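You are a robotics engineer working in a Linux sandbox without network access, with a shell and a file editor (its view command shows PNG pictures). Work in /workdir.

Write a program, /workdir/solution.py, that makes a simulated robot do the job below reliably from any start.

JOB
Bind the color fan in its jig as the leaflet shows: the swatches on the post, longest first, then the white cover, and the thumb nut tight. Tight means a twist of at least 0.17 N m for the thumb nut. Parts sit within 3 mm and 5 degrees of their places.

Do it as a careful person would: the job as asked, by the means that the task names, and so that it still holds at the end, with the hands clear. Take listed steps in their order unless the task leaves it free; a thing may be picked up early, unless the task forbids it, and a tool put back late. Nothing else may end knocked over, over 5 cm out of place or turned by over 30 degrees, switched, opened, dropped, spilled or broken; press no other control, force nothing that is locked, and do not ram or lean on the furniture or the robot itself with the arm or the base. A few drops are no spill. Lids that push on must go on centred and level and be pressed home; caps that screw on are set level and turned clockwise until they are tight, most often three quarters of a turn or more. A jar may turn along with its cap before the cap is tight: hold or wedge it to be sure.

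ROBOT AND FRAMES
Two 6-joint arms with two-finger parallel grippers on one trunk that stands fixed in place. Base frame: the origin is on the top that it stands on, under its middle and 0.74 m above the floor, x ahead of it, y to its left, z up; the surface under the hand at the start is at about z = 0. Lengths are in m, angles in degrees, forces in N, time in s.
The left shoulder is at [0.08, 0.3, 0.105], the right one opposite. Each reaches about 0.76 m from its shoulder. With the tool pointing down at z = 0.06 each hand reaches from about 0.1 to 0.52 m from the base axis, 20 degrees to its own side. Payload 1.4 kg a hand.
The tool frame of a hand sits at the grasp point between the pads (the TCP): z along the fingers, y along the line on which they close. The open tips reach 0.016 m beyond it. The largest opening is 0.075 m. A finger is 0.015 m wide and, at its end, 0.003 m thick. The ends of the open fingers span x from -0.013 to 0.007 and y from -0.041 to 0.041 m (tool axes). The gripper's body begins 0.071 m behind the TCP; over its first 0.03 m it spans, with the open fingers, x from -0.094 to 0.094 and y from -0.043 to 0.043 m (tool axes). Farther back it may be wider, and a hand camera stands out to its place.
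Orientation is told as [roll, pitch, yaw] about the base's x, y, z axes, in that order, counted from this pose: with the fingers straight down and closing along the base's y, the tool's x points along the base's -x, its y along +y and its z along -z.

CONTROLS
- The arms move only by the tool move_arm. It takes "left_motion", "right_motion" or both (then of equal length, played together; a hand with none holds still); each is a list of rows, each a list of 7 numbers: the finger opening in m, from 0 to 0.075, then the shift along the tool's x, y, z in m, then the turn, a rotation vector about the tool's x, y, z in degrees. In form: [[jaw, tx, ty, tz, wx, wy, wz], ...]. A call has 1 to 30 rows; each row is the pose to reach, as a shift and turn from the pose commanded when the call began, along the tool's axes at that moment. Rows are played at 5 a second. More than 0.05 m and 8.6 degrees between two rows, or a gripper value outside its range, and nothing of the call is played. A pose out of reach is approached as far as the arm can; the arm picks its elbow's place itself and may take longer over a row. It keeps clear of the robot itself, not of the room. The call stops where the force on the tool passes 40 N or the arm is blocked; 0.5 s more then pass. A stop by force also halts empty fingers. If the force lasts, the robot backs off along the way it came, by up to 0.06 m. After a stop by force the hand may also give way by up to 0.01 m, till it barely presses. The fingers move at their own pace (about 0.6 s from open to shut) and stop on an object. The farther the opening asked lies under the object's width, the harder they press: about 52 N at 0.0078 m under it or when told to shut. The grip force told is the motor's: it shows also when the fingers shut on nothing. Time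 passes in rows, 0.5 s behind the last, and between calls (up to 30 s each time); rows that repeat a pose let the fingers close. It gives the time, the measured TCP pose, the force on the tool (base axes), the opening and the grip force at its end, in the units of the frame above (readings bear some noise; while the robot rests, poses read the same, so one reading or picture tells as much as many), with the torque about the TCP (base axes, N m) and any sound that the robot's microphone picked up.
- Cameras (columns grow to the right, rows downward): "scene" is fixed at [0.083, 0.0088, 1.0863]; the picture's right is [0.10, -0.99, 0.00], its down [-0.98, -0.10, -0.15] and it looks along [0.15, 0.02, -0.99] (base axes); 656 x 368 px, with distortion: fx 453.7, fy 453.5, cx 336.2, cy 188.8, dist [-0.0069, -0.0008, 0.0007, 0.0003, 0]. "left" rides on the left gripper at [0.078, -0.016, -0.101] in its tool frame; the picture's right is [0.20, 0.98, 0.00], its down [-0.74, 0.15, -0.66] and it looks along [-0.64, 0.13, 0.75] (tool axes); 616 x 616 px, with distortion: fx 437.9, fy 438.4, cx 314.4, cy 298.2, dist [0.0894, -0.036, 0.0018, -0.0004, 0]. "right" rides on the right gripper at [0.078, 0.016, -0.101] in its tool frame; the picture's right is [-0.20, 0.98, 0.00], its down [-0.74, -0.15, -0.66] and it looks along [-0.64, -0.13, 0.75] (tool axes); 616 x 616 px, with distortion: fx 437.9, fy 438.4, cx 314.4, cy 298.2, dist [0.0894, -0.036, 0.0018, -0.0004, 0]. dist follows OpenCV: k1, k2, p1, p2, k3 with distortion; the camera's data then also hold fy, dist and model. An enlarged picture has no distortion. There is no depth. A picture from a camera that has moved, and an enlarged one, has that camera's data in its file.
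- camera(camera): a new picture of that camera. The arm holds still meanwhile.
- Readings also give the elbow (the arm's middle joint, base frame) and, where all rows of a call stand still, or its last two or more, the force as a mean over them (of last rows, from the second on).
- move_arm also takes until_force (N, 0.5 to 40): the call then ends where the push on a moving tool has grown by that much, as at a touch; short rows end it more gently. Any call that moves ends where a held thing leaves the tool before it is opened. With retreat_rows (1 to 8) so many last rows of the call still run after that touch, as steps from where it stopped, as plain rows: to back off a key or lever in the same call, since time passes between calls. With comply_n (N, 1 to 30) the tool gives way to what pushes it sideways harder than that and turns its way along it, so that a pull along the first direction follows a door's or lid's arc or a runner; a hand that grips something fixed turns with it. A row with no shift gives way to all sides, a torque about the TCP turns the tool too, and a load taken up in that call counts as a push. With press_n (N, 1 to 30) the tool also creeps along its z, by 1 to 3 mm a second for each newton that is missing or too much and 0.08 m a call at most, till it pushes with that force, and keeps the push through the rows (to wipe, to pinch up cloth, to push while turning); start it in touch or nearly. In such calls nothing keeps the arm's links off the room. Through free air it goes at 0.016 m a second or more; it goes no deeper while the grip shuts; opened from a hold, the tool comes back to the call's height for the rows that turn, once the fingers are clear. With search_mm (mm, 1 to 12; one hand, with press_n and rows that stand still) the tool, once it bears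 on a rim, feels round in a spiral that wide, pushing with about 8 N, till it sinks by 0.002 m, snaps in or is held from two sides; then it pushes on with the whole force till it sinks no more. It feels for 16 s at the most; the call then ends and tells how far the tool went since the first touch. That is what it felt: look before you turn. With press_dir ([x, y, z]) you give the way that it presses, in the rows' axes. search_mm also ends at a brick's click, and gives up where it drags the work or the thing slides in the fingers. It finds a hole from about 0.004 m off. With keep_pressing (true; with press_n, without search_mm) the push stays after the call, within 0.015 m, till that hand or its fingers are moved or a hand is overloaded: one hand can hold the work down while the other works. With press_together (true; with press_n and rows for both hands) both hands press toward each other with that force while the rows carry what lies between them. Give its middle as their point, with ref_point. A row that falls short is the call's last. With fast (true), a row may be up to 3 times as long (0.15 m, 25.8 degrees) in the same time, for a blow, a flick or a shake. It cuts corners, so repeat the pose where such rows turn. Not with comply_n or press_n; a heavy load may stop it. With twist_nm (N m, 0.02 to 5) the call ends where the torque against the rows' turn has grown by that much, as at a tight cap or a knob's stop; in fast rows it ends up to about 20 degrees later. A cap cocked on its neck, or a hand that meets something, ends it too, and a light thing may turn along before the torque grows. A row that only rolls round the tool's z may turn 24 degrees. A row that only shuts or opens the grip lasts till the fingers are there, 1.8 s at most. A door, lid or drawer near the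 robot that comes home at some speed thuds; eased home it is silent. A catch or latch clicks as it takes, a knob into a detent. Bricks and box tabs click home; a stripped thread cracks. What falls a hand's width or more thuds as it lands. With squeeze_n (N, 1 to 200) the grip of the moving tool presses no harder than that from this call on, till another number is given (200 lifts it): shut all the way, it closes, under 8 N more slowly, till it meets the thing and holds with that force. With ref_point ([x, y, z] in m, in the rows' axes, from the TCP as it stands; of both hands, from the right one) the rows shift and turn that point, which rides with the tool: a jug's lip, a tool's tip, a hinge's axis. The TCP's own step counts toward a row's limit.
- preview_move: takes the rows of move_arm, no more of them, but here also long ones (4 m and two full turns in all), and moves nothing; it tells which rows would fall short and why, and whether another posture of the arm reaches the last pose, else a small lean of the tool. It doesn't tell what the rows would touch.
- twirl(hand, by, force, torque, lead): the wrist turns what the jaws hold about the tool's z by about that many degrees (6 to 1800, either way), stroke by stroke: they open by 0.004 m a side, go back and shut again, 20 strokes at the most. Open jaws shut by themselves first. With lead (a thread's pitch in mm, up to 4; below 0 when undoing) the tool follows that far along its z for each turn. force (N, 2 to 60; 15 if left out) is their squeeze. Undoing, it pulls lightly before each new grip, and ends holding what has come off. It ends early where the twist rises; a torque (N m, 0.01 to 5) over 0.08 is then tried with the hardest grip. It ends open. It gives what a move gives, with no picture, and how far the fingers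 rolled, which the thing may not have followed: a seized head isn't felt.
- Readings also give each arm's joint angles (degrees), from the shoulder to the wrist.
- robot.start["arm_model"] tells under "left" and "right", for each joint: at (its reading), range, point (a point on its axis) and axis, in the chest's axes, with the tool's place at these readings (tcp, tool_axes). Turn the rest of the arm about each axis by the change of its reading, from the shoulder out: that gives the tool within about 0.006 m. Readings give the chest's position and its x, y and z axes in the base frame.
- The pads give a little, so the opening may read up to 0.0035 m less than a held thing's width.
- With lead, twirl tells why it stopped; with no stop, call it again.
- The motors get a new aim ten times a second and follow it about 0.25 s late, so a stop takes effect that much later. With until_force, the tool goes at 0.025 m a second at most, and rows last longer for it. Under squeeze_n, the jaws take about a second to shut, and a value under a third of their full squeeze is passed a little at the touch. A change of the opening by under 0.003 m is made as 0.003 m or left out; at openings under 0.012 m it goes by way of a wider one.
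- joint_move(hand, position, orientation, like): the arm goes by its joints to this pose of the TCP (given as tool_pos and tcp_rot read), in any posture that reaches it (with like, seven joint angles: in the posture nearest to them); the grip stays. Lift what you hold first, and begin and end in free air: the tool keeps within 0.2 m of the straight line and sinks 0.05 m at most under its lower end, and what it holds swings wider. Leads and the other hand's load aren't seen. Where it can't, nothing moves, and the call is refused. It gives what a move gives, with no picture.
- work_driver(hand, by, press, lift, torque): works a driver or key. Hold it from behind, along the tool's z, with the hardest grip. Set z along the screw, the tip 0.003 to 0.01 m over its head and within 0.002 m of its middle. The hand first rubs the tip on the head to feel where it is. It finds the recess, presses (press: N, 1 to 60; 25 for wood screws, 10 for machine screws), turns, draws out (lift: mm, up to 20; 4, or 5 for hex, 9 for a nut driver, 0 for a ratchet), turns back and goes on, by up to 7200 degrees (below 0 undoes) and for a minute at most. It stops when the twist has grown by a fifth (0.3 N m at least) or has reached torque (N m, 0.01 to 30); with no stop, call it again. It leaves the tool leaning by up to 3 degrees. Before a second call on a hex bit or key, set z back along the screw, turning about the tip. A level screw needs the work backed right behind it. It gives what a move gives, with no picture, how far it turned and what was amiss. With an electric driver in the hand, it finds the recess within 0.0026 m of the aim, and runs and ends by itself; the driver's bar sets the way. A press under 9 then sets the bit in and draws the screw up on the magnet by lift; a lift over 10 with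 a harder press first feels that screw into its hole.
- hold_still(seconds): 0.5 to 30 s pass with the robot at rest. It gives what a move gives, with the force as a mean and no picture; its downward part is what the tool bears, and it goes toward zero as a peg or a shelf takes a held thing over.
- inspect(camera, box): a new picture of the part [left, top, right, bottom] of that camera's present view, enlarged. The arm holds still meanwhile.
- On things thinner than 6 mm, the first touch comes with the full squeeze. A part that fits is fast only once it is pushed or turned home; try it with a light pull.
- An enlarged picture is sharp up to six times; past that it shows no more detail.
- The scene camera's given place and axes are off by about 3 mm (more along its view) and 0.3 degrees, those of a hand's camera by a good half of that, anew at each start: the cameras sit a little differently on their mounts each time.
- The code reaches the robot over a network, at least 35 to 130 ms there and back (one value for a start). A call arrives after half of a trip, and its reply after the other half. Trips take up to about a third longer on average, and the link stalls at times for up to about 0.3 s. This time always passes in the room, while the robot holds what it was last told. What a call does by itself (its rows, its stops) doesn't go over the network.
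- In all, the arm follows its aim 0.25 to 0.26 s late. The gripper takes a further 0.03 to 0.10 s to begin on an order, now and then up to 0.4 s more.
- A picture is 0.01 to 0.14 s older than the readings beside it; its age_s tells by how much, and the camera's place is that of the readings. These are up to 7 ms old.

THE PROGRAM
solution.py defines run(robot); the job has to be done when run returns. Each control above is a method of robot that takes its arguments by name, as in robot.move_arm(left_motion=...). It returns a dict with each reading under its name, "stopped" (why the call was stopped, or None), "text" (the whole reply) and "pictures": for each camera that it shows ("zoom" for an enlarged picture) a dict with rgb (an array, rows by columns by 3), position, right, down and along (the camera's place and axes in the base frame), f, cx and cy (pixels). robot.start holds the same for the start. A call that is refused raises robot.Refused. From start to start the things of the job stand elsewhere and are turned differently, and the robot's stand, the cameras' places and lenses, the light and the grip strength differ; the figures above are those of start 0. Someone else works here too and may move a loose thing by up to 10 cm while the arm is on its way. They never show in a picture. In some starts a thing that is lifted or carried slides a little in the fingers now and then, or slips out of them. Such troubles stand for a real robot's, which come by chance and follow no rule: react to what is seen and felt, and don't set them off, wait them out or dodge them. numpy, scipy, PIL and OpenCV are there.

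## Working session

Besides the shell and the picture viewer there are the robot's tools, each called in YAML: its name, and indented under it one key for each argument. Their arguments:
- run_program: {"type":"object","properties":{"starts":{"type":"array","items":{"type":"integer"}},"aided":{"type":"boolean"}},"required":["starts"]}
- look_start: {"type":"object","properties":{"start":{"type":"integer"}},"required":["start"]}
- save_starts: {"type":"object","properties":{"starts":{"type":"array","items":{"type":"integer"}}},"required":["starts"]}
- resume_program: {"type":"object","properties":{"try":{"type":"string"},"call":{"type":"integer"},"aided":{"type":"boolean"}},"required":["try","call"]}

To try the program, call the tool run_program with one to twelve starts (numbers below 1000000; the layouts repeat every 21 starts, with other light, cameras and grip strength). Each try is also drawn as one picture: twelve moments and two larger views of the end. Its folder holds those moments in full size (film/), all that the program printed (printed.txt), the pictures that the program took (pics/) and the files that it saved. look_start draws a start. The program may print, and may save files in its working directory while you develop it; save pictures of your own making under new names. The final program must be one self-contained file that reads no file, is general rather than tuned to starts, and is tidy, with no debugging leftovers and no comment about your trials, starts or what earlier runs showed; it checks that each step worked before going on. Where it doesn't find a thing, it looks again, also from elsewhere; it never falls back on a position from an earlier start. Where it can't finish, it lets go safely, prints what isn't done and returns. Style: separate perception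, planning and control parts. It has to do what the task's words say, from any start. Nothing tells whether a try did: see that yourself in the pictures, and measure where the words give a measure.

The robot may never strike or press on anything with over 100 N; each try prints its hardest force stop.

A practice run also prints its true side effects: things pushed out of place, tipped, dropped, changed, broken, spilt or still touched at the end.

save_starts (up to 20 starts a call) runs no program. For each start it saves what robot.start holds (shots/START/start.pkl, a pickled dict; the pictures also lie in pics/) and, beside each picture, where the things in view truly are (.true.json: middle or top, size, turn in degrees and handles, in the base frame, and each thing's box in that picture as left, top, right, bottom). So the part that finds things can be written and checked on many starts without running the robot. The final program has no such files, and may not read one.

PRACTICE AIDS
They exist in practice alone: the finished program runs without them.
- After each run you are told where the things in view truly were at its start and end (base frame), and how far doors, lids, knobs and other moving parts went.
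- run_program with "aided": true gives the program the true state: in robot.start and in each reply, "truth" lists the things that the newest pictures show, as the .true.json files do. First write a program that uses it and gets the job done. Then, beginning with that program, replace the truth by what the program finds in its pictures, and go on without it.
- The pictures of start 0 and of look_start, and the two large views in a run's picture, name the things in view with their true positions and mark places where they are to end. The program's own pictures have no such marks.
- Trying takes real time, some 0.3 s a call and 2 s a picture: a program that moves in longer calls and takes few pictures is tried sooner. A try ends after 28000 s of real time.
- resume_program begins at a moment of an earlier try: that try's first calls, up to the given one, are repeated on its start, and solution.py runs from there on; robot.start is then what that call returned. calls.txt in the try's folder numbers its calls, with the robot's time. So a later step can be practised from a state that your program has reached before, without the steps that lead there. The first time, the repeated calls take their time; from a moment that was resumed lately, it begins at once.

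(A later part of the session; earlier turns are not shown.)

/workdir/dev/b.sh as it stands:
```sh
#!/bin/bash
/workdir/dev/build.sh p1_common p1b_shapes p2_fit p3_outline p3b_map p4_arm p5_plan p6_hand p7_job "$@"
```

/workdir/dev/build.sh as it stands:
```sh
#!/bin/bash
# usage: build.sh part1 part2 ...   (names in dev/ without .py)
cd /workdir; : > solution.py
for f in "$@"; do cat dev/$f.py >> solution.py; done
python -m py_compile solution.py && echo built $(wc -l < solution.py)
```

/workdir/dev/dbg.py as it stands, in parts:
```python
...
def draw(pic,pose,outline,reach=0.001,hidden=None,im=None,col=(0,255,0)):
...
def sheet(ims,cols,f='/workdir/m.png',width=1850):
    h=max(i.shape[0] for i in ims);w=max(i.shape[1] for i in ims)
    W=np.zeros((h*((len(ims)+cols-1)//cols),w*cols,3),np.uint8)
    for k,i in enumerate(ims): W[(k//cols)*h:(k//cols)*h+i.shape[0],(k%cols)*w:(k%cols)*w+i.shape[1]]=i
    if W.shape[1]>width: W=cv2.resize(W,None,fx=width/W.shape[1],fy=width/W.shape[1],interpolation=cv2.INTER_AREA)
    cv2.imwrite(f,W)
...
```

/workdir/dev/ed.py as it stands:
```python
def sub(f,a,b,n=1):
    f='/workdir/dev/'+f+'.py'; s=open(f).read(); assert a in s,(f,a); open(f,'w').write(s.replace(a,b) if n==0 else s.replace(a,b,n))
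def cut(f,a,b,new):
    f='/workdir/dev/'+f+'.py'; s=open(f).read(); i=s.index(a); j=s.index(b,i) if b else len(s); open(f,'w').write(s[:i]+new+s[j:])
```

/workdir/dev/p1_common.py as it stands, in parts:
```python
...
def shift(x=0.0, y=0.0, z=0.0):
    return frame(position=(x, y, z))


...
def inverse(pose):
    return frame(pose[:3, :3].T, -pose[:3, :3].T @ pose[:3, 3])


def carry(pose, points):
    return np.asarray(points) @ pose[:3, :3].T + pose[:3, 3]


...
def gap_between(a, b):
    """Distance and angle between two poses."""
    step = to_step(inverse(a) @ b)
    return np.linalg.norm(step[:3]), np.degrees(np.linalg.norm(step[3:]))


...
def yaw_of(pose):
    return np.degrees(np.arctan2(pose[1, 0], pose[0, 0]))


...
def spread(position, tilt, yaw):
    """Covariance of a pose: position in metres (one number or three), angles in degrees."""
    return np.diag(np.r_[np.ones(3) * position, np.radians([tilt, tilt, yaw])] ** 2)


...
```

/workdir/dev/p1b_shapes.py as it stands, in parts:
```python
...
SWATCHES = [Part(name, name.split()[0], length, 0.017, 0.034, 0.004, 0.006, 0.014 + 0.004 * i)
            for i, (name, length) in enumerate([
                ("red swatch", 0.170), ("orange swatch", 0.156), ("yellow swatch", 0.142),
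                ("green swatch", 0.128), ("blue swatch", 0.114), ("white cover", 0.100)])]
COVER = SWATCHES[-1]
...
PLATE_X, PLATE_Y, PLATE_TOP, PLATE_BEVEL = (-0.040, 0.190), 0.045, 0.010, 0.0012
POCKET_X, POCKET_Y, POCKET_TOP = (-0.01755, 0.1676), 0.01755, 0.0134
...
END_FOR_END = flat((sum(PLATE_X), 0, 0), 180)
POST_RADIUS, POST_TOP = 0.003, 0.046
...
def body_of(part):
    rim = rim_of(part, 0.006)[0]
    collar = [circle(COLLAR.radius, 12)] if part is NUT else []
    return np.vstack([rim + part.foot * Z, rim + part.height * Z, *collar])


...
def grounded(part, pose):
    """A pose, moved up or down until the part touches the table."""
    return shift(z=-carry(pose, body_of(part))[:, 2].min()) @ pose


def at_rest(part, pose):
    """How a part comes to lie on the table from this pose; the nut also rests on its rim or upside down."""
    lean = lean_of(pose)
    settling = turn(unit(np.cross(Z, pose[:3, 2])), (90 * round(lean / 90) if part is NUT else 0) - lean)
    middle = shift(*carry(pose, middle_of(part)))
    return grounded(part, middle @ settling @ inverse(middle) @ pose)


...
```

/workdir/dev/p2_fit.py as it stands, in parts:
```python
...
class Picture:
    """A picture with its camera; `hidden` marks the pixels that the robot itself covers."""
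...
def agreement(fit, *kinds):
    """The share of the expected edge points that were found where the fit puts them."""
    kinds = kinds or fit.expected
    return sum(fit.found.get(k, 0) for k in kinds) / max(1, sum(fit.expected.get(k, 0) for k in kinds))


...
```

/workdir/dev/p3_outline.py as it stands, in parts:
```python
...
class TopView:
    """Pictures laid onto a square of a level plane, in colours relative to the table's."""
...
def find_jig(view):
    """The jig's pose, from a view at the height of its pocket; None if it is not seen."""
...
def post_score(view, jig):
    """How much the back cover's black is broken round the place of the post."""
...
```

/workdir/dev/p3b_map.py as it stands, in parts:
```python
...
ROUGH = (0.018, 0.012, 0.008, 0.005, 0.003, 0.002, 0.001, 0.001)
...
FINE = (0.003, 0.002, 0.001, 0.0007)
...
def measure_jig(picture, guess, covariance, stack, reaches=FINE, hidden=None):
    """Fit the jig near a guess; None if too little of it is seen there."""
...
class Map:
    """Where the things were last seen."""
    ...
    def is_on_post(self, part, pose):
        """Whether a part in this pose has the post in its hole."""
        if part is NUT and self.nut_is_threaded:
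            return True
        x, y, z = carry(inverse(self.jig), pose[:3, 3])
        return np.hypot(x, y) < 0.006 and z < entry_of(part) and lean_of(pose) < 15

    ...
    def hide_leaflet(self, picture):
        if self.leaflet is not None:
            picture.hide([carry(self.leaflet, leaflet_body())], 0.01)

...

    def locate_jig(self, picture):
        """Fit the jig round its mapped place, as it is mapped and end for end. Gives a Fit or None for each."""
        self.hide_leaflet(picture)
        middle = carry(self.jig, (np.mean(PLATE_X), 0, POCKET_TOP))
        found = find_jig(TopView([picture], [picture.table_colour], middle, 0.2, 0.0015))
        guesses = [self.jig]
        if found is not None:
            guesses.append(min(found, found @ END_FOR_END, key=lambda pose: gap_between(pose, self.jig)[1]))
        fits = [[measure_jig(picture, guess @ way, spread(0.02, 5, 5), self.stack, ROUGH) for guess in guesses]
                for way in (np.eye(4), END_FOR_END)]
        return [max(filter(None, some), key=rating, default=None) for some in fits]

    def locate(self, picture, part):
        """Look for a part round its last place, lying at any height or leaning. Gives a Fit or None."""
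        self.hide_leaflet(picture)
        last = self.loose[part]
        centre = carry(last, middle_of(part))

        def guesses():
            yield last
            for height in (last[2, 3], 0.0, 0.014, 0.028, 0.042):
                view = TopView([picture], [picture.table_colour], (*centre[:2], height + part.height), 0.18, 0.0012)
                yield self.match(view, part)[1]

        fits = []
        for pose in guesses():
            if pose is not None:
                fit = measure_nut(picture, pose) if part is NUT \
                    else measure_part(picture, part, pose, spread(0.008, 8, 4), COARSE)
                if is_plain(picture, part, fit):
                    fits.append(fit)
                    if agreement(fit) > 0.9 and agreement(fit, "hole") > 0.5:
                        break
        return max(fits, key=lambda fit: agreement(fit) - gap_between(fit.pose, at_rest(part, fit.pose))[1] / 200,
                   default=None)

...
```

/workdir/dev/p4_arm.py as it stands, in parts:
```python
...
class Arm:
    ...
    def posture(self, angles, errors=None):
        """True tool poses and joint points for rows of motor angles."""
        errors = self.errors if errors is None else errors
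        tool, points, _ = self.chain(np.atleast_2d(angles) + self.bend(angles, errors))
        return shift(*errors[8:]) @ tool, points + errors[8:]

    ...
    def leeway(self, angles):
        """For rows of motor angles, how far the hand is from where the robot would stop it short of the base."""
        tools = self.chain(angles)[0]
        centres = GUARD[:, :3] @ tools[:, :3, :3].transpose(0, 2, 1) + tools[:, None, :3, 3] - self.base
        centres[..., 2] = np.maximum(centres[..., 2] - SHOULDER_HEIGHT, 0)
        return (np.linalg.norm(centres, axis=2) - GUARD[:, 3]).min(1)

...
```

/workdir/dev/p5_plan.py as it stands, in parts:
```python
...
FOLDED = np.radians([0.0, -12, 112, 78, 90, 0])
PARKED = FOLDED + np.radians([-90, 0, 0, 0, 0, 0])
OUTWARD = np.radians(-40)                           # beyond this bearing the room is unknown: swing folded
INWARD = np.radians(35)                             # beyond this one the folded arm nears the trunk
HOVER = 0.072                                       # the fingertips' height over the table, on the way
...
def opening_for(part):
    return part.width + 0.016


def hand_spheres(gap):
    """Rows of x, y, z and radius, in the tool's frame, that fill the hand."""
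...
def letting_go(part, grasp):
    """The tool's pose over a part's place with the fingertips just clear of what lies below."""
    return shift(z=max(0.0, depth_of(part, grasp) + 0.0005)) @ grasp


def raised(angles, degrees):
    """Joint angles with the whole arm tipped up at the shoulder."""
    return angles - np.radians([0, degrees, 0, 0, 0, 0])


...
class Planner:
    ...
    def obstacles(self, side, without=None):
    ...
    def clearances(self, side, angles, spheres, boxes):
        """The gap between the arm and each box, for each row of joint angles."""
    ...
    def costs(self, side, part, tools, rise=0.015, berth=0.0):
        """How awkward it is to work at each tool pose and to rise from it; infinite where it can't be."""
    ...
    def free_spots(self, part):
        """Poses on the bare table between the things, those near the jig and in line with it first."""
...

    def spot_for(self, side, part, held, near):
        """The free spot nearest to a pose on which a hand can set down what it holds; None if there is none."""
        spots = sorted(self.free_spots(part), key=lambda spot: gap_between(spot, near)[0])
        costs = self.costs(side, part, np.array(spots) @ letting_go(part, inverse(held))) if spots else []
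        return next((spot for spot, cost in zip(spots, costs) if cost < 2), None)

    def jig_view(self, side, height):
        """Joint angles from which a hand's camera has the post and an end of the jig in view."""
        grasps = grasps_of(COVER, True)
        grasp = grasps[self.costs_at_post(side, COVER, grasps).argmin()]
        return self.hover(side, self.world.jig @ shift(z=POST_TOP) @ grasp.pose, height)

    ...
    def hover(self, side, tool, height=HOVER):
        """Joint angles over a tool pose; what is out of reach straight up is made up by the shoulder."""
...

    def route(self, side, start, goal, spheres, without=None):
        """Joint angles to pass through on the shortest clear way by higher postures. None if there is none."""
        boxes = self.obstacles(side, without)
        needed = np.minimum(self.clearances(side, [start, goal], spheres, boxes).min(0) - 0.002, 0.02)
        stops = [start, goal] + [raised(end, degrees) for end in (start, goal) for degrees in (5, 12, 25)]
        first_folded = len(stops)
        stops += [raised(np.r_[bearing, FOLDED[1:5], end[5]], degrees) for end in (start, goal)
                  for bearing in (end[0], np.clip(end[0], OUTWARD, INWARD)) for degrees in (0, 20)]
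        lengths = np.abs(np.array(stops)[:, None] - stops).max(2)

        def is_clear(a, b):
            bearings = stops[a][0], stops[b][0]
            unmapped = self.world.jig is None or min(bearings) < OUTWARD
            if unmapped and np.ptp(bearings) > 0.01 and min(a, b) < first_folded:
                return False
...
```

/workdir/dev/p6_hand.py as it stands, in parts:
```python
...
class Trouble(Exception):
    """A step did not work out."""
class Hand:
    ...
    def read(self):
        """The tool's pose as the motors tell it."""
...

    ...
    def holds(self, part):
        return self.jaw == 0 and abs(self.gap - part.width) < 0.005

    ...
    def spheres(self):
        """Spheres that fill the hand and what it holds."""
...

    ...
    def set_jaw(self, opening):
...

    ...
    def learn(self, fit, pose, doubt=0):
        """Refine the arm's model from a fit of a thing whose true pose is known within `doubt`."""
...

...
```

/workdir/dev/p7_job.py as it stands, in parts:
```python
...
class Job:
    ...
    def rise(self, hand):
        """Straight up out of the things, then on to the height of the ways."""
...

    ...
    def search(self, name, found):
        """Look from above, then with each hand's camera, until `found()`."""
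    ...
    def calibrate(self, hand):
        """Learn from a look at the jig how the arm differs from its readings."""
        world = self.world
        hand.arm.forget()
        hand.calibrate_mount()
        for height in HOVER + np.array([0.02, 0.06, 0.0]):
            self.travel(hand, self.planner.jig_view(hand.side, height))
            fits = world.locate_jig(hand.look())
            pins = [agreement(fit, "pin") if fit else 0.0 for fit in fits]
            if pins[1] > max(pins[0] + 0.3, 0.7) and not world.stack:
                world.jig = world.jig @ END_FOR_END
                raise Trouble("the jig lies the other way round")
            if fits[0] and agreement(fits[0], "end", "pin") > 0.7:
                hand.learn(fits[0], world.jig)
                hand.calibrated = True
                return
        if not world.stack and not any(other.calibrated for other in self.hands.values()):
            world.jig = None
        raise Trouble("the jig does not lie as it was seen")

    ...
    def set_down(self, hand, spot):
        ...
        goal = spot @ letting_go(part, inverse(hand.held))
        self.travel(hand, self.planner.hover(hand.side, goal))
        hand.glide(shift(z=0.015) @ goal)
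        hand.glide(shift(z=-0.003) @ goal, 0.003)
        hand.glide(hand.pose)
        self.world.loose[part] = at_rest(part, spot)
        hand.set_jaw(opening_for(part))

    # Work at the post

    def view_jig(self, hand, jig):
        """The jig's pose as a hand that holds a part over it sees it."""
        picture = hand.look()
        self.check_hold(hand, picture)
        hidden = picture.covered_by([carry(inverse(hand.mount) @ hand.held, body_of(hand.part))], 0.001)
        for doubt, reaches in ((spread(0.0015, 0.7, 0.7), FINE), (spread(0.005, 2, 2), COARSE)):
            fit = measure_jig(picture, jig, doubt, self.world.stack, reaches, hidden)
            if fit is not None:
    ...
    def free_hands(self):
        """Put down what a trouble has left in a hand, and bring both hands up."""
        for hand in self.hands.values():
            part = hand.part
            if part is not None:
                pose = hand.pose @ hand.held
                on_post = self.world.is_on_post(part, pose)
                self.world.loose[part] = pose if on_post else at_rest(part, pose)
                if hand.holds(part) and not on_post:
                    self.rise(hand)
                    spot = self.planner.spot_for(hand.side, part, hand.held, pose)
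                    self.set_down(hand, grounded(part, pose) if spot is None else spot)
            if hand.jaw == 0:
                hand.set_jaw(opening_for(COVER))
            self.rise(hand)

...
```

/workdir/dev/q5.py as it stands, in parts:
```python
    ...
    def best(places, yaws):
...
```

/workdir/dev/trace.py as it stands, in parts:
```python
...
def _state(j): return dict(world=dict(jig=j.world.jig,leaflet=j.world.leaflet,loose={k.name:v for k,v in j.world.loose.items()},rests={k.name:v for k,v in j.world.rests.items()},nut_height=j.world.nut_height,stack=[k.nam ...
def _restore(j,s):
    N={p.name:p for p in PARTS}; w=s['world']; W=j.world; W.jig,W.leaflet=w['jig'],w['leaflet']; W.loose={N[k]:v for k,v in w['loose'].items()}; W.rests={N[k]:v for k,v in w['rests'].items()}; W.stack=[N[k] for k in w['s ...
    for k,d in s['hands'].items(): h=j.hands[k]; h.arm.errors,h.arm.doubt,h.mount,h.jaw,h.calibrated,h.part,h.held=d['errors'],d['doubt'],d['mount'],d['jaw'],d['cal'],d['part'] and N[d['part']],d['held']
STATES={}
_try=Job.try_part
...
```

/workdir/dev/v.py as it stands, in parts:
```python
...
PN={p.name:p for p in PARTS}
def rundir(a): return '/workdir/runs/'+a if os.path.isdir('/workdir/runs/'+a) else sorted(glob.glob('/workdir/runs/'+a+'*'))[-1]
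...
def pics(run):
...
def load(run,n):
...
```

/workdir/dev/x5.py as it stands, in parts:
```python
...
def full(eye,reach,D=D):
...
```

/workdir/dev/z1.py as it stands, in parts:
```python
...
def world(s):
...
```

View /workdir/runs/045_start218/film.png

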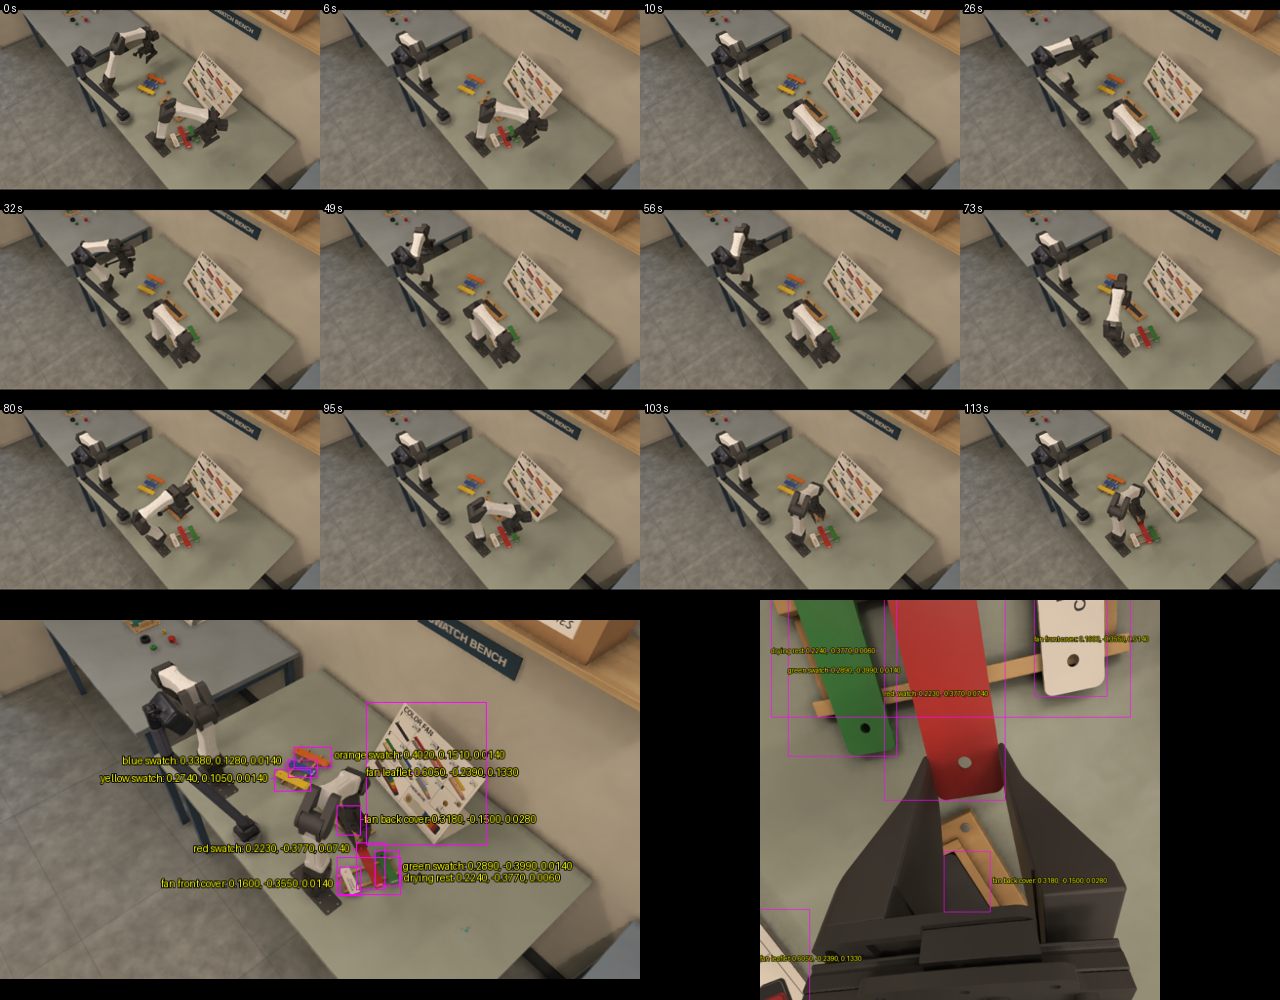

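```bash
cd /workdir; grep -h "^ jig p" runs/03[17]_*/log.txt runs/04[45]_*/log.txt | python -c "
import sys,re
out=[]
for l in sys.stdin:
    a,b=l.split('] | ') if '] | ' in l else (l.split(' | ',1))
    f=lambda s:(re.search(r'pi (\d+/\d+)',s) or [0,'-'])[1]
    out.append(f(a)+':'+f(b))
print(' '.join(out))"; python dev/v.py 045_start218 12r
```

```text
25/28:7/10 29/29:4/29 26/32:9/32 31/31:5/30 21/24:3/8 30/30:8/30 28/32:11/32 32/32:2/32 5/32:31/32 27/32:8/32 5/32:12/31 31/32:12/32 23/32:8/32 26/27:1/27 6/32:31/32 27/32:7/16 14/16:0/16 32/32:8/32 26/27:4/28 26/32:7/32 27/27:6/27 30/32:10/22 5/32:11/32 5/31:6/31 32/32:5/32 32/32:4/32 29/30:10/30 22/25:5/8 31/31:3/31 32/32:3/32 29/32:9/32 27/27:4/27 28/32:10/32 29/29:1/28 29/32:11/32 7/32:5/32 32/32:9/32 30/32:4/32 25/25:2/25 30/32:11/32 31/31:2/31 28/32:13/32 30/31:6/29 32/32:5/32 28/32:8/32 32/32:8/32 30/32:7/32 5/29:6/29 28/32:13/32 32/32:7/32 31/32:6/32 28/29:2/29 27/32:8/32 29/29:2/29 30/32:14/22 28/28:6/29 24/32:3/32 32/32:4/32 29/32:7/32 22/22:2/24 29/32:12/32 26/27:2/27 8/32:14/32 32/32:1/32 27/32:12/32 25/25:1/25 32/32:6/32 32/32:0/32 18/32:-
```

View /workdir/runs/045_start218/p12.png

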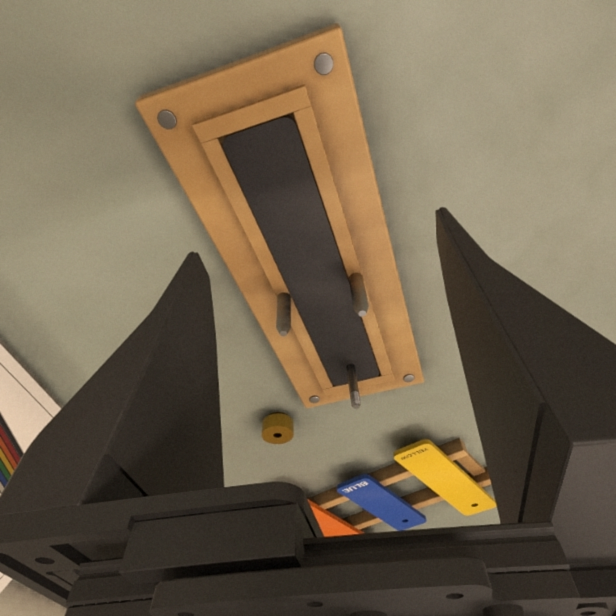

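```bash
cd /workdir; cat dev/v.py | head -30; grep -l "^ jig p.*pi [0-9]/\|^ jig p[^|]*pi 1[0-9]/3" runs/03[17]_*/log.txt runs/04[45]_*/log.txt | while read f; do grep -h "^ jig p" $f | awk -v f=$f '{split($0,a,"|"); if (match($0,/pi [0-9]+\/[0-9]+/)) {s=substr($0,RSTART+3,RLENGTH-3); split(s,b,"/"); if (b[1]/b[2]<0.65) print f, substr($0,1,120)}}'; done
```

```text
# usage: v.py run n n n ...  (draws logged fits); suffix r = raw
for f in('p1_common','p1b_shapes','p2_fit','p3_outline','p3b_map','dbg'): exec(open(f'/workdir/dev/{f}.py').read())
import glob
PN={p.name:p for p in PARTS}
def rundir(a): return '/workdir/runs/'+a if os.path.isdir('/workdir/runs/'+a) else sorted(glob.glob('/workdir/runs/'+a+'*'))[-1]
_C={}
def pics(run):
    if run not in _C: _C[run]=pickle.load(open(run+'/pics.pkl','rb'))
    return _C[run]
def load(run,n):
    e=pics(run)[n]; p=Picture.__new__(Picture); p.rgb=cv2.imread(f'{run}/p{n}.png')[...,::-1].astype(np.float32); p.pose=e['pose']; p.focal=e['focal']; p.centre=e['centre']; p.dist=e['dist']; p.hidden=np.zeros(p.rgb.shape[:2],np.uint8)
    p.hidden=p.covered_by([carry(inverse(e['mount']),b) for b in gripper_bodies(e['gap'])],0.0015); p.table=e.get('table'); return p,e
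if __name__=='__main__':
    run=rundir(sys.argv[1]); ims=[]
    for a in sys.argv[2:]:
        n=int(a.strip('r')); p,e=load(run,n); im=p.rgb[...,::-1].astype(np.uint8).copy()
        if 'r' not in a:
            im=draw(p,np.eye(4),lambda e,r:[]); hid=p.hidden
            for name,pose in dict(e['fits']).items():
                rel=inverse(p.pose)@pose
                if name=='jig': im=draw(p,rel,jig_outline,im=im,col=(255,255,0),hidden=hid)
                else:
                    im=draw(p,rel,part_outline(PN[name],p.table_colour),im=im)
                    if e['part']: hid=p.covered_by([carry(rel,body_of(PN[name]))],0.001)
        cv2.putText(im,'p%d'%n,(5,20),0,0.7,(0,255,255),2); ims.append(im)
    sheet(ims,3 if len(ims)!=4 else 2)
runs/037_start140/log.txt  jig p0 0.90 en 134/141 pi 5/32 po 115/126 si 150/150[  4.44 -10.84  -0.22 | -1.43 -1.42  3.01] | 0.95 en 132/141 pi 31/
runs/037_start140/log.txt  jig p14 0.84 en 126/154 pi 5/32 po 22/26 si 152/152[ 25.42  -2.03   3.44 | -0.32 -3.62  3.50] | 0.80 en 126/154 pi 12/3
runs/037_start52/log.txt  jig p0 0.90 en 86/89 pi 6/32 po 115/126 si 143/143[-18.32 -19.35   2.08 | -1.47  0.46 -0.78] | 0.96 en 86/89 pi 31/32 p
runs/037_start84/log.txt  jig p19 0.83 en 123/154 pi 5/32 po 22/25 si 152/152[ 36.67  -3.96   3.32 | -0.24 -3.48  0.61] | 0.92 en 151/154 pi 11/3
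runs/037_start84/log.txt  jig p20 0.83 en 109/138 pi 5/31 po 22/25 si 151/151[ 37.98  -4.15   2.51 | -0.22 -3.47  0.61] | 0.78 en 110/138 pi 6/31
runs/044_start203/log.txt  jig p14 0.83 en 112/140 pi 7/32 po 22/27 si 137/137[ 25.76  -9.40   3.85 | -0.29 -3.66  3.21] | 0.86 en 134/134 pi 5/32
runs/044_start210/log.txt  jig p15 0.84 en 121/149 pi 5/29 po 21/26 si 152/152[ 25.71   1.11   2.71 | -0.35 -3.70  0.68] | 0.92 en 143/143 pi 6/29
runs/045_start218/log.txt  jig p12 0.83 en 125/154 pi 8/32 po 100/126 si 152/152[ 18.94 -23.64   2.15 | -2.76  0.37  5.25] | 0.84 en 124/154 pi 14
runs/045_start249/log.txt  jig p88 0.88 en 62/77 pi 18/32 si 124/124[ -0.80 -10.89   4.29 | -2.94 -2.06 -0.15] | None
```

```bash
cd /workdir; cat > dev/j1.py <<'E'
import sys; sys.argv=sys.argv[:1]+sys.argv[1:]
src=open('/workdir/dev/v.py').read().split("if __name__")[0]; exec(src)
import re
from multiprocessing import Pool
def cases():
    for run in sorted(glob.glob('/workdir/runs/03[17]_*')+glob.glob('/workdir/runs/04[45]_*')):
        for m in re.finditer(r'^ jig p(\d+) ',open(run+'/log.txt').read(),re.M): yield run,int(m[1])
def setup(run,n):
    p,e=load(run,n); S=pickle.load(open(run+'/states.pkl','rb')); k=max(k for k in S if k<=e['call']); w=S[k]['world']
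    W=Map(); W.jig=w['jig']; W.leaflet=w['leaflet']; W.stack=[PN[x] for x in w['stack']]
    return p,W
def fs(f): return 'None' if f is None else '%.2f '%agreement(f)+' '.join('%s %d/%d'%(k[:2],f.found[k],f.expected[k]) for k in f.found if k!='side')
def one(c):
    p,W=setup(*c)
    if W.jig is None: return c,None
    fits=W.locate_jig(p); best=max(filter(None,fits),key=rating,default=None)
    if best is None: return c,None
    ps=[]
    pose=best.pose if best is fits[0] else best.pose@END_FOR_END
    q=Picture.__new__(Picture); q.__dict__.update(p.__dict__); q.pose=inverse(pose)@p.pose
    view=TopView([q],[p.table_colour],(0.075,0,0.014),0.12,0.001)
    ps=[post_score(view,w) for w in (np.eye(4),END_FOR_END)]
    return c,(len(W.stack),fs(fits[0]),fs(fits[1]),np.round(ps,2),agreement(fits[0],'pin') if fits[0] else 0)
if __name__=='__main__':
    R=Pool(8).map(one,list(cases())); ok=[]
    for (run,n),r in R:
        if r is None or r[4]<0.7: print(os.path.basename(run),n,r and r[:4])
        elif r[0]==0: ok.append(r[3])
    print(len(R),'post scores of good ones',np.sort(np.array(ok)[:,0])[:5],np.sort(np.array(ok)[:,1])[-8:])
E
nproc; time python dev/j1.py
```

```text
2
037_start140 14 (1, '0.84 en 126/154 pi 5/32 po 22/26', '0.80 en 126/154 pi 12/31 po 1/25', array([0.41, 0.9 ]))
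037_start84 19 (1, '0.83 en 123/154 pi 5/32 po 22/25', '0.92 en 151/154 pi 11/32 po 19/25', array([0.4 , 0.58]))
037_start84 20 (1, '0.83 en 109/138 pi 5/31 po 22/25', '0.78 en 110/138 pi 6/31 po 1/25', array([0.45, 0.69]))
044_start203 14 (1, '0.83 en 112/140 pi 7/32 po 22/27', '0.86 en 134/134 pi 5/32 po 6/25', array([0.45, 0.86]))
044_start210 15 (1, '0.84 en 121/149 pi 5/29 po 21/26', '0.92 en 143/143 pi 6/29 po 19/25', array([0.4 , 0.69]))
045_start218 12 (0, '0.83 en 125/154 pi 8/32 po 100/126', '0.84 en 124/154 pi 14/32 po 100/126', array([0.13, 0.51]))
045_start249 88 (6, '0.88 en 62/77 pi 18/32', 'None', array([0.1 , 0.25]))
69 post scores of good ones [0.44 0.51 0.51 0.56 0.57] [0.1 0.1 0.1 0.1 0.1 0.1 0.1 0.1]
real	0m43.329s
user	1m23.482s
sys	0m0.617s
```

```bash
cd /workdir; cat > dev/j2.py <<'E'
exec(open('/workdir/dev/j1.py').read().split("if __name__=='__main__':\n    R=")[0])
ims=[]
for run,n in (('044_start203',14),('037_start84',20),('045_start218',12)):
    p,W=setup(rundir(run),n); fits=W.locate_jig(p)
    im=draw(p,inverse(p.pose)@fits[0].pose,jig_outline,col=(255,255,0),hidden=p.hidden); im=draw(p,inverse(p.pose)@W.jig,jig_outline,im=im,col=(255,0,255),hidden=p.hidden); ims.append(im)
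sheet(ims,3)
E
python dev/j2.py; grep -A7 "jig p14" runs/044_start203/log.txt | cut -c1-150
```

```text
 jig p14 0.83 en 112/140 pi 7/32 po 22/27 si 137/137[ 25.76  -9.40   3.85 | -0.29 -3.66  3.21] | 0.86 en 134/134 pi 5/32 po 6/25 si 137/137[173.09  -1
 jig p15 1.00 en 99/99 pi 32/32 po 25/25 si 148/148[ 24.19  -8.74   4.32 | -0.44 -4.13  3.27] | 0.86 en 99/99 pi 9/32 po 6/25 si 148/148[173.56  -0.17
 calibrated left p15 1.00 en 99/99 pi 32/32 po 25/25 si 148/148 [ 24.19  -8.74   4.32 | -0.44 -4.13  3.27]
 locate p16 (445 153 10.8 y-120.2 l0.4) 0.99 en 39/42 ho 24/24 si 152/152
 follow (444 151 11.4 y-120.2 l0.3) tips [10.7  0.1 21.3] p17 0.99 en 40/42 ho 24/24 si 152/152
 follow (444 151 11.3 y-120.3 l0.4) tips [15.3  0.6  8.6] p18 0.99 br 4/4 en 39/42 ho 24/24 si 152/152
 follow (444 152 10.6 y-120.1 l0.3) tips [15.4  0.4  0.6] p19 0.99 br 13/13 en 39/42 ho 24/24 si 152/152
 follow (444 151 10.9 y-120.2 l0.4) tips [15.2 -0.1 -1.8] p20 0.99 br 13/13 en 40/42 ho 24/24 si 152/152
```

View /workdir/m.png

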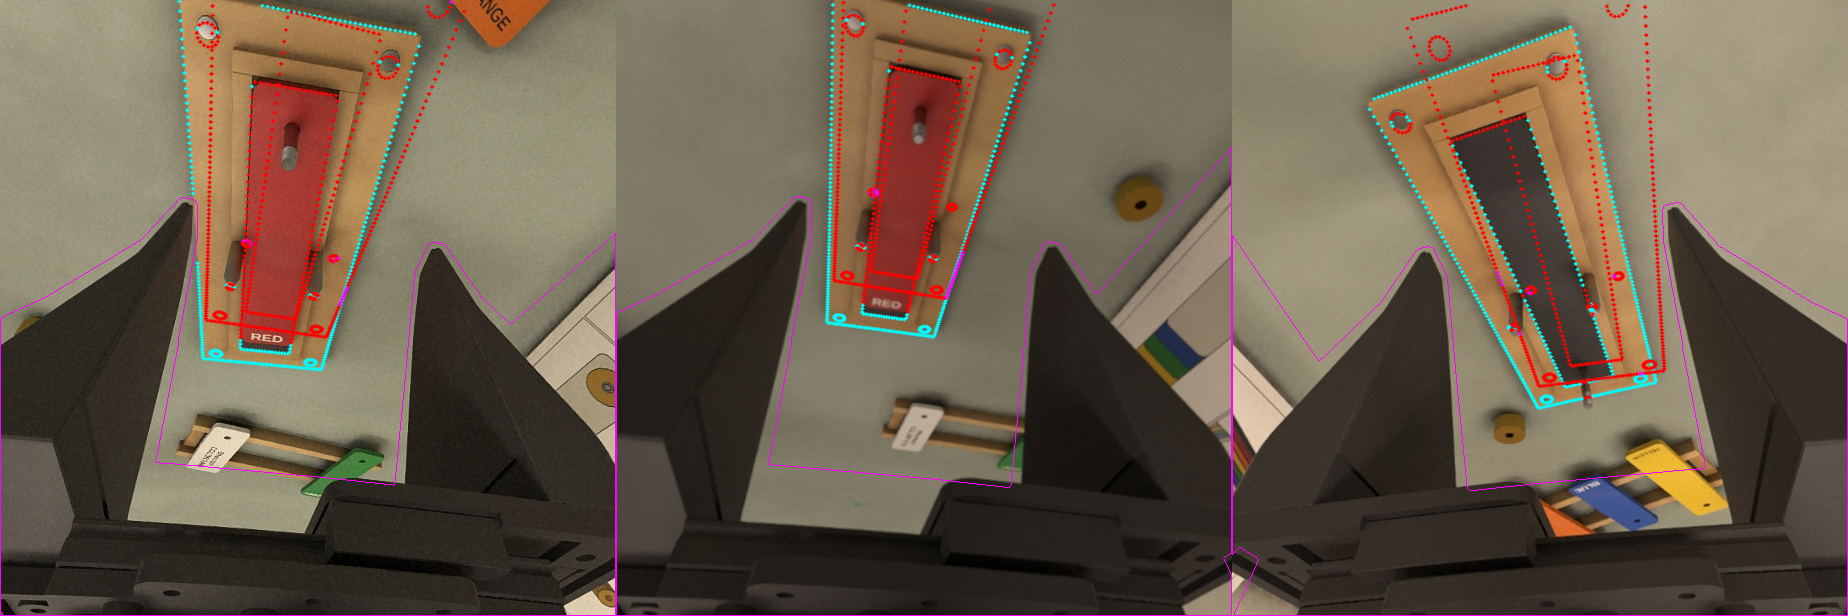

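```bash
cd /workdir; python - <<'E'
exec(open('/workdir/dev/ed.py').read())
cut('p3b_map','    def locate_jig(self, picture):','    def locate(self, picture, part):','''    def locate_jig(self, picture):
        """Fit the jig round its mapped place, as it is mapped and end for end. Gives a Fit or None for each."""
        self.hide_leaflet(picture)
        middle = carry(self.jig, (np.mean(PLATE_X), 0, POCKET_TOP))
        found = find_jig(TopView([picture], [picture.table_colour], middle, 0.2, 0.0015))
        guesses = [self.jig]
        if found is not None:
            guesses.append(min(found, found @ END_FOR_END, key=lambda pose: gap_between(pose, self.jig)[1]))

        def best_fit(poses, doubt, reaches):
            fits = (measure_jig(picture, pose, doubt, self.stack, reaches) for pose in poses)
            return max(filter(None, fits), key=rating, default=None)

        def polished(fit):
            return fit and best_fit([fit.pose @ shift(x, 0, z) for x in (0, -0.003, 0.003) for z in (0, -0.003, 0.003)],
                                    spread(0.02, 5, 5), FINE)

        return [polished(best_fit([guess @ way for guess in guesses], spread(0.02, 5, 5), ROUGH))
                for way in (np.eye(4), END_FOR_END)]

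''')
E
sed -i 's/Pool(8)/Pool(2)/' dev/j1.py; time python dev/j1.py
```

```text
045_start218 12 (0, '0.91 en 146/154 pi 9/32 po 117/126', '0.96 en 146/154 pi 30/32 po 117/126', array([0.12, 0.5 ]))
045_start249 88 (6, '0.88 en 62/77 pi 18/32', 'None', array([0.1 , 0.25]))
69 post scores of good ones [0.44 0.51 0.51 0.56 0.59] [0.1 0.1 0.1 0.1 0.1 0.1 0.1 0.1]
real	1m42.299s
user	3m19.256s
sys	0m0.525s
```

```bash
cd /workdir; cat > dev/j3.py <<'E'
for f in('p1_common','p1b_shapes','p2_fit','p3_outline','p3b_map','p4_arm','p5_plan','p6_hand','p7_job','dbg'): exec(open(f'/workdir/dev/{f}.py').read())
import time
src=open('/workdir/dev/trace.py').read(); exec(src[src.index('def _restore'):src.index('STATES={}')])
class R: start=pickle.load(open('/workdir/shots/8/start.pkl','rb'))
j=Job(R); _restore(j,pickle.load(open('/workdir/runs/045_start218/states.pkl','rb'))[56]); h=j.hands['right']; P=j.planner
E=pickle.load(open('/workdir/runs/045_start218/pics.pkl','rb'))[-1]; part=SWATCHES[0]
q=np.radians([23.7, -2.9, 122.7, 73.1, 106.7, -50.9]); tool=h.arm.posture(q)[0][0]; held=E['held']; origin=j.world.loose[part]
pts=carry(held,body_of(part)); sph=np.vstack([hand_spheres(0.033),np.c_[pts,np.full(len(pts),0.002)]])
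print({k.name:(v[:3,3]*1e3).round() for k,v in j.world.loose.items()})
def show(goal):
    t=time.time(); r=P.route('right',q,goal,sph,part); print('goal',np.degrees(goal).round(),'route',r and np.degrees(r).round().tolist(),'%.2fs'%(time.time()-t))
    if r is None:
        B=P.obstacles('right',part)
        for deg in (0,25):
            c=P.clearances('right',np.linspace(raised(q,deg),raised(goal,deg),60),sph,B).min(0); print('  ',deg,[(i,round(x*1e3),(inverse(B[i].inverse)[:3,3]*1e3).round().tolist()) for i,x in enumerate(c) if x<0.02])
show(P.hover('right',j.world.jig@shift(z=POST_TOP)@inverse(held)))
pose=tool@held; j.world.loose[part]=at_rest(part,pose)
spots=sorted(P.free_spots(part),key=lambda s:gap_between(s,pose)[0]); costs=P.costs('right',part,np.array(spots)@letting_go(part,inverse(held)))
print(len(spots),(costs<2).sum(),np.isfinite(costs).sum())
for s in [s for s,c in zip(spots,costs) if c<2][:4]: print((s[:3,3]*1e3).round(),round(yaw_of(s))); show(P.hover('right',s@letting_go(part,inverse(held))))
E
python dev/j3.py
```

```text
{'orange swatch': array([338., 186.,  12.]), 'yellow swatch': array([226., 122.,  12.]), 'blue swatch': array([295., 132.,  12.]), 'white cover': array([ 155., -332.,   12.]), 'thumb nut': array([376., -33.,   0.]), 'red swatch': array([ 231., -321.,   12.]), 'green swatch': array([ 328., -362.,   12.])}
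goal [ -5.  -1. 120.  61.  72.  80.] route None 2.71s
   0 [(3, -44, [60.0, -300.0, 52.0]), (7, 18, [307.0, -233.0, 23.0]), (9, 17, [286.0, -161.0, 22.0])]
   25 [(3, -15, [60.0, -300.0, 52.0])]
46 18 30
[ 200. -180.    0.] 150
goal [ 20.   1. 119.  73.  77.  43.] route None 2.03s
   0 [(3, -50, [60.0, -300.0, 52.0])]
   25 [(3, -36, [60.0, -300.0, 52.0])]
[ 410. -330.    0.] 90
goal [-18.  26.  87.  72.  73.  66.] route [[24.0, -32.0, 112.0, 78.0, 90.0, -51.0], [-18.0, 26.0, 87.0, 72.0, 73.0, 66.0]] 0.75s
[ 410. -300.    0.] 90
goal [-13.  24.  90.  69.  72.  70.] route [[24.0, -32.0, 112.0, 78.0, 90.0, -51.0], [-13.0, 12.0, 90.0, 69.0, 72.0, 70.0], [-13.0, 24.0, 90.0, 69.0, 72.0, 70.0]] 1.35s
[ 410. -360.    0.] 90
goal [-22.  29.  83.  75.  73.  61.] route [[24.0, -32.0, 112.0, 78.0, 90.0, -51.0], [-22.0, 29.0, 83.0, 75.0, 73.0, 61.0]] 0.73s
```

```bash
cd /workdir; python - <<'E'
exec(open('/workdir/dev/ed.py').read())
sub('p5_plan','''PARKED = FOLDED + np.radians([-90, 0, 0, 0, 0, 0])
''','''PARKED = FOLDED + np.radians([-90, 0, 0, 0, 0, 0])
REACHING = np.radians([0.0, 10, 88, 80, 90, 0])     # here a swatch in the hand can swing past the arm's base
''')
sub('p5_plan','''        first_folded = len(stops)
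''','''        stops += [np.r_[np.clip(end[0], OUTWARD, INWARD), REACHING[1:5], end[5]] for end in (start, goal) if without]
        first_folded = len(stops)
''')
cut('p5_plan','    def spot_for(self, side, part, held, near):','    def jig_view(self, side, height):','''    def spots_for(self, side, part, held, near):
        """Where a hand can set down what it holds, the best first: on free spots near a pose, or where it was."""
        spots = sorted(self.free_spots(part), key=lambda spot: gap_between(spot, near)[0]) + [self.world.loose[part]]
        costs = self.costs(side, part, np.array(spots) @ letting_go(part, inverse(held)))
        return [spots[i] for i in np.argsort(np.maximum(costs, 2), kind="stable") if np.isfinite(costs[i])]

''')
sub('p5_plan','''    def route(self, side, start, goal, spheres, without=None):
        """Joint angles to pass through on the shortest clear way by higher postures. None if there is none."""
        boxes = self.obstacles(side, without)''','''    def route(self, side, start, goal, spheres, carried=None):
        """Joint angles to pass through on the shortest clear way by higher postures. None if there is none."""
        boxes = self.obstacles(side, carried)''')
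sub('p5_plan','for end in (start, goal) if without]','for end in (start, goal) if carried]')
sub('p7_job','''    # Work at the post
''','''    def put_aside(self, hand):
        """Set down what a hand holds on the best spot to which there is a way, or else right under it."""
        def has_way(spot):
            goal = self.planner.hover(hand.side, spot @ letting_go(part, inverse(hand.held)))
            return self.planner.route(hand.side, hand.angles, goal, hand.spheres(), part)

        part, pose = hand.part, hand.pose @ hand.held
        spots = self.planner.spots_for(hand.side, part, hand.held, pose)
        self.set_down(hand, next(filter(has_way, spots), grounded(part, pose)))

    # Work at the post
''')
cut('p7_job','''                on_post = self.world.is_on_post(part, pose)
                self.world.loose[part] = pose if on_post''','''            if hand.jaw == 0:
                hand.set_jaw(opening_for(COVER))''','''                if self.world.is_on_post(part, pose):
                    self.world.loose[part] = pose
                elif hand.holds(part):
                    self.rise(hand)
                    self.put_aside(hand)
                else:
                    self.world.loose[part] = at_rest(part, pose)
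''')
cut('p7_job','''            pins = [agreement(fit, "pin")''','''                hand.learn(fits[0], world.jig)''','''            pins = [fit.found.get("pin", 0) if fit else 0 for fit in fits]  # only they tell the ends apart
            if pins[1] > pins[0] and not world.stack:
                world.jig = world.jig @ END_FOR_END
                raise Trouble("the jig lies the other way round")
            if fits[0] and agreement(fits[0], "end", "pin") > 0.7 and (world.stack or pins[0] > pins[1] + 6):
''')
E
sed -n '/def free_hands/,/def persist/p;/def calibrate/,/# Picking/p' dev/p7_job.py; grep -n "spot_for\|without=" dev/*.py | grep -v bak | head; python dev/j3.py; python - <<'E'
exec(open('/workdir/dev/j3.py').read().split("print({k.name")[0])
t,p=h.arm.posture(REACHING); print(t[0][:3,3]-h.arm.base, np.degrees(h.arm.limits).round().tolist(), h.arm.leeway(np.array([REACHING])))
E
```

```text
    def calibrate(self, hand):
        """Learn from a look at the jig how the arm differs from its readings."""
        world = self.world
        hand.arm.forget()
        hand.calibrate_mount()
        for height in HOVER + np.array([0.02, 0.06, 0.0]):
            self.travel(hand, self.planner.jig_view(hand.side, height))
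            fits = world.locate_jig(hand.look())
            pins = [fit.found.get("pin", 0) if fit else 0 for fit in fits]  # only they tell the ends apart
            if pins[1] > pins[0] and not world.stack:
                world.jig = world.jig @ END_FOR_END
                raise Trouble("the jig lies the other way round")
            if fits[0] and agreement(fits[0], "end", "pin") > 0.7 and (world.stack or pins[0] > pins[1] + 6):
                hand.learn(fits[0], world.jig)
                hand.calibrated = True
                return
        if not world.stack and not any(other.calibrated for other in self.hands.values()):
            world.jig = None
        raise Trouble("the jig does not lie as it was seen")

    # Picking up and putting down
    def free_hands(self):
        """Put down what a trouble has left in a hand, and bring both hands up."""
        for hand in self.hands.values():
            part = hand.part
            if part is not None:
                pose = hand.pose @ hand.held
                if self.world.is_on_post(part, pose):
                    self.world.loose[part] = pose
                elif hand.holds(part):
                    self.rise(hand)
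                    self.put_aside(hand)
                else:
                    self.world.loose[part] = at_rest(part, pose)
            if hand.jaw == 0:
                hand.set_jaw(opening_for(COVER))
            self.rise(hand)

    def persist(self, step, is_done, attempts=ATTEMPTS):
dev/p5_plan.py:125:    def obstacles(self, side, without=None):
dev/z4.py:7:def explain(P,side,start,goal,spheres,without=None):
{'orange swatch': array([338., 186.,  12.]), 'yellow swatch': array([226., 122.,  12.]), 'blue swatch': array([295., 132.,  12.]), 'white cover': array([ 155., -332.,   12.]), 'thumb nut': array([376., -33.,   0.]), 'red swatch': array([ 231., -321.,   12.]), 'green swatch': array([ 328., -362.,   12.])}
goal [ -5.  -1. 120.  61.  72.  80.] route [[24.0, 10.0, 88.0, 80.0, 90.0, -51.0], [-5.0, -1.0, 120.0, 61.0, 72.0, 80.0]] 1.49s
46 18 30
[ 200. -180.    0.] 150
goal [ 20.   1. 119.  73.  77.  43.] route [[24.0, 10.0, 88.0, 80.0, 90.0, -51.0], [20.0, 10.0, 88.0, 80.0, 90.0, 43.0], [20.0, 1.0, 119.0, 73.0, 77.0, 43.0]] 2.56s
[ 410. -330.    0.] 90
goal [-18.  26.  87.  72.  73.  66.] route [[24.0, -32.0, 112.0, 78.0, 90.0, -51.0], [-18.0, 26.0, 87.0, 72.0, 73.0, 66.0]] 0.82s
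[ 410. -300.    0.] 90
goal [-13.  24.  90.  69.  72.  70.] route [[24.0, 10.0, 88.0, 80.0, 90.0, -51.0], [-13.0, 24.0, 90.0, 69.0, 72.0, 70.0]] 1.27s
[ 410. -360.    0.] 90
goal [-22.  29.  83.  75.  73.  61.] route [[24.0, -32.0, 112.0, 78.0, 90.0, -51.0], [-22.0, 29.0, 83.0, 75.0, 73.0, 61.0]] 0.80s
[ 0.2689 -0.0089  0.1507] [[-148.0, 173.0], [-88.0, 118.0], [30.0, 175.0], [-88.0, 88.0], [2.0, 178.0], [-118.0, 118.0]] [0.1355]
```

```bash
cd /workdir; dev/b.sh; awk 'length>120{print FILENAME": "FNR": "length}' solution.py; dev/b.sh dbg trace
```

```text
built 2187
built 2310
```

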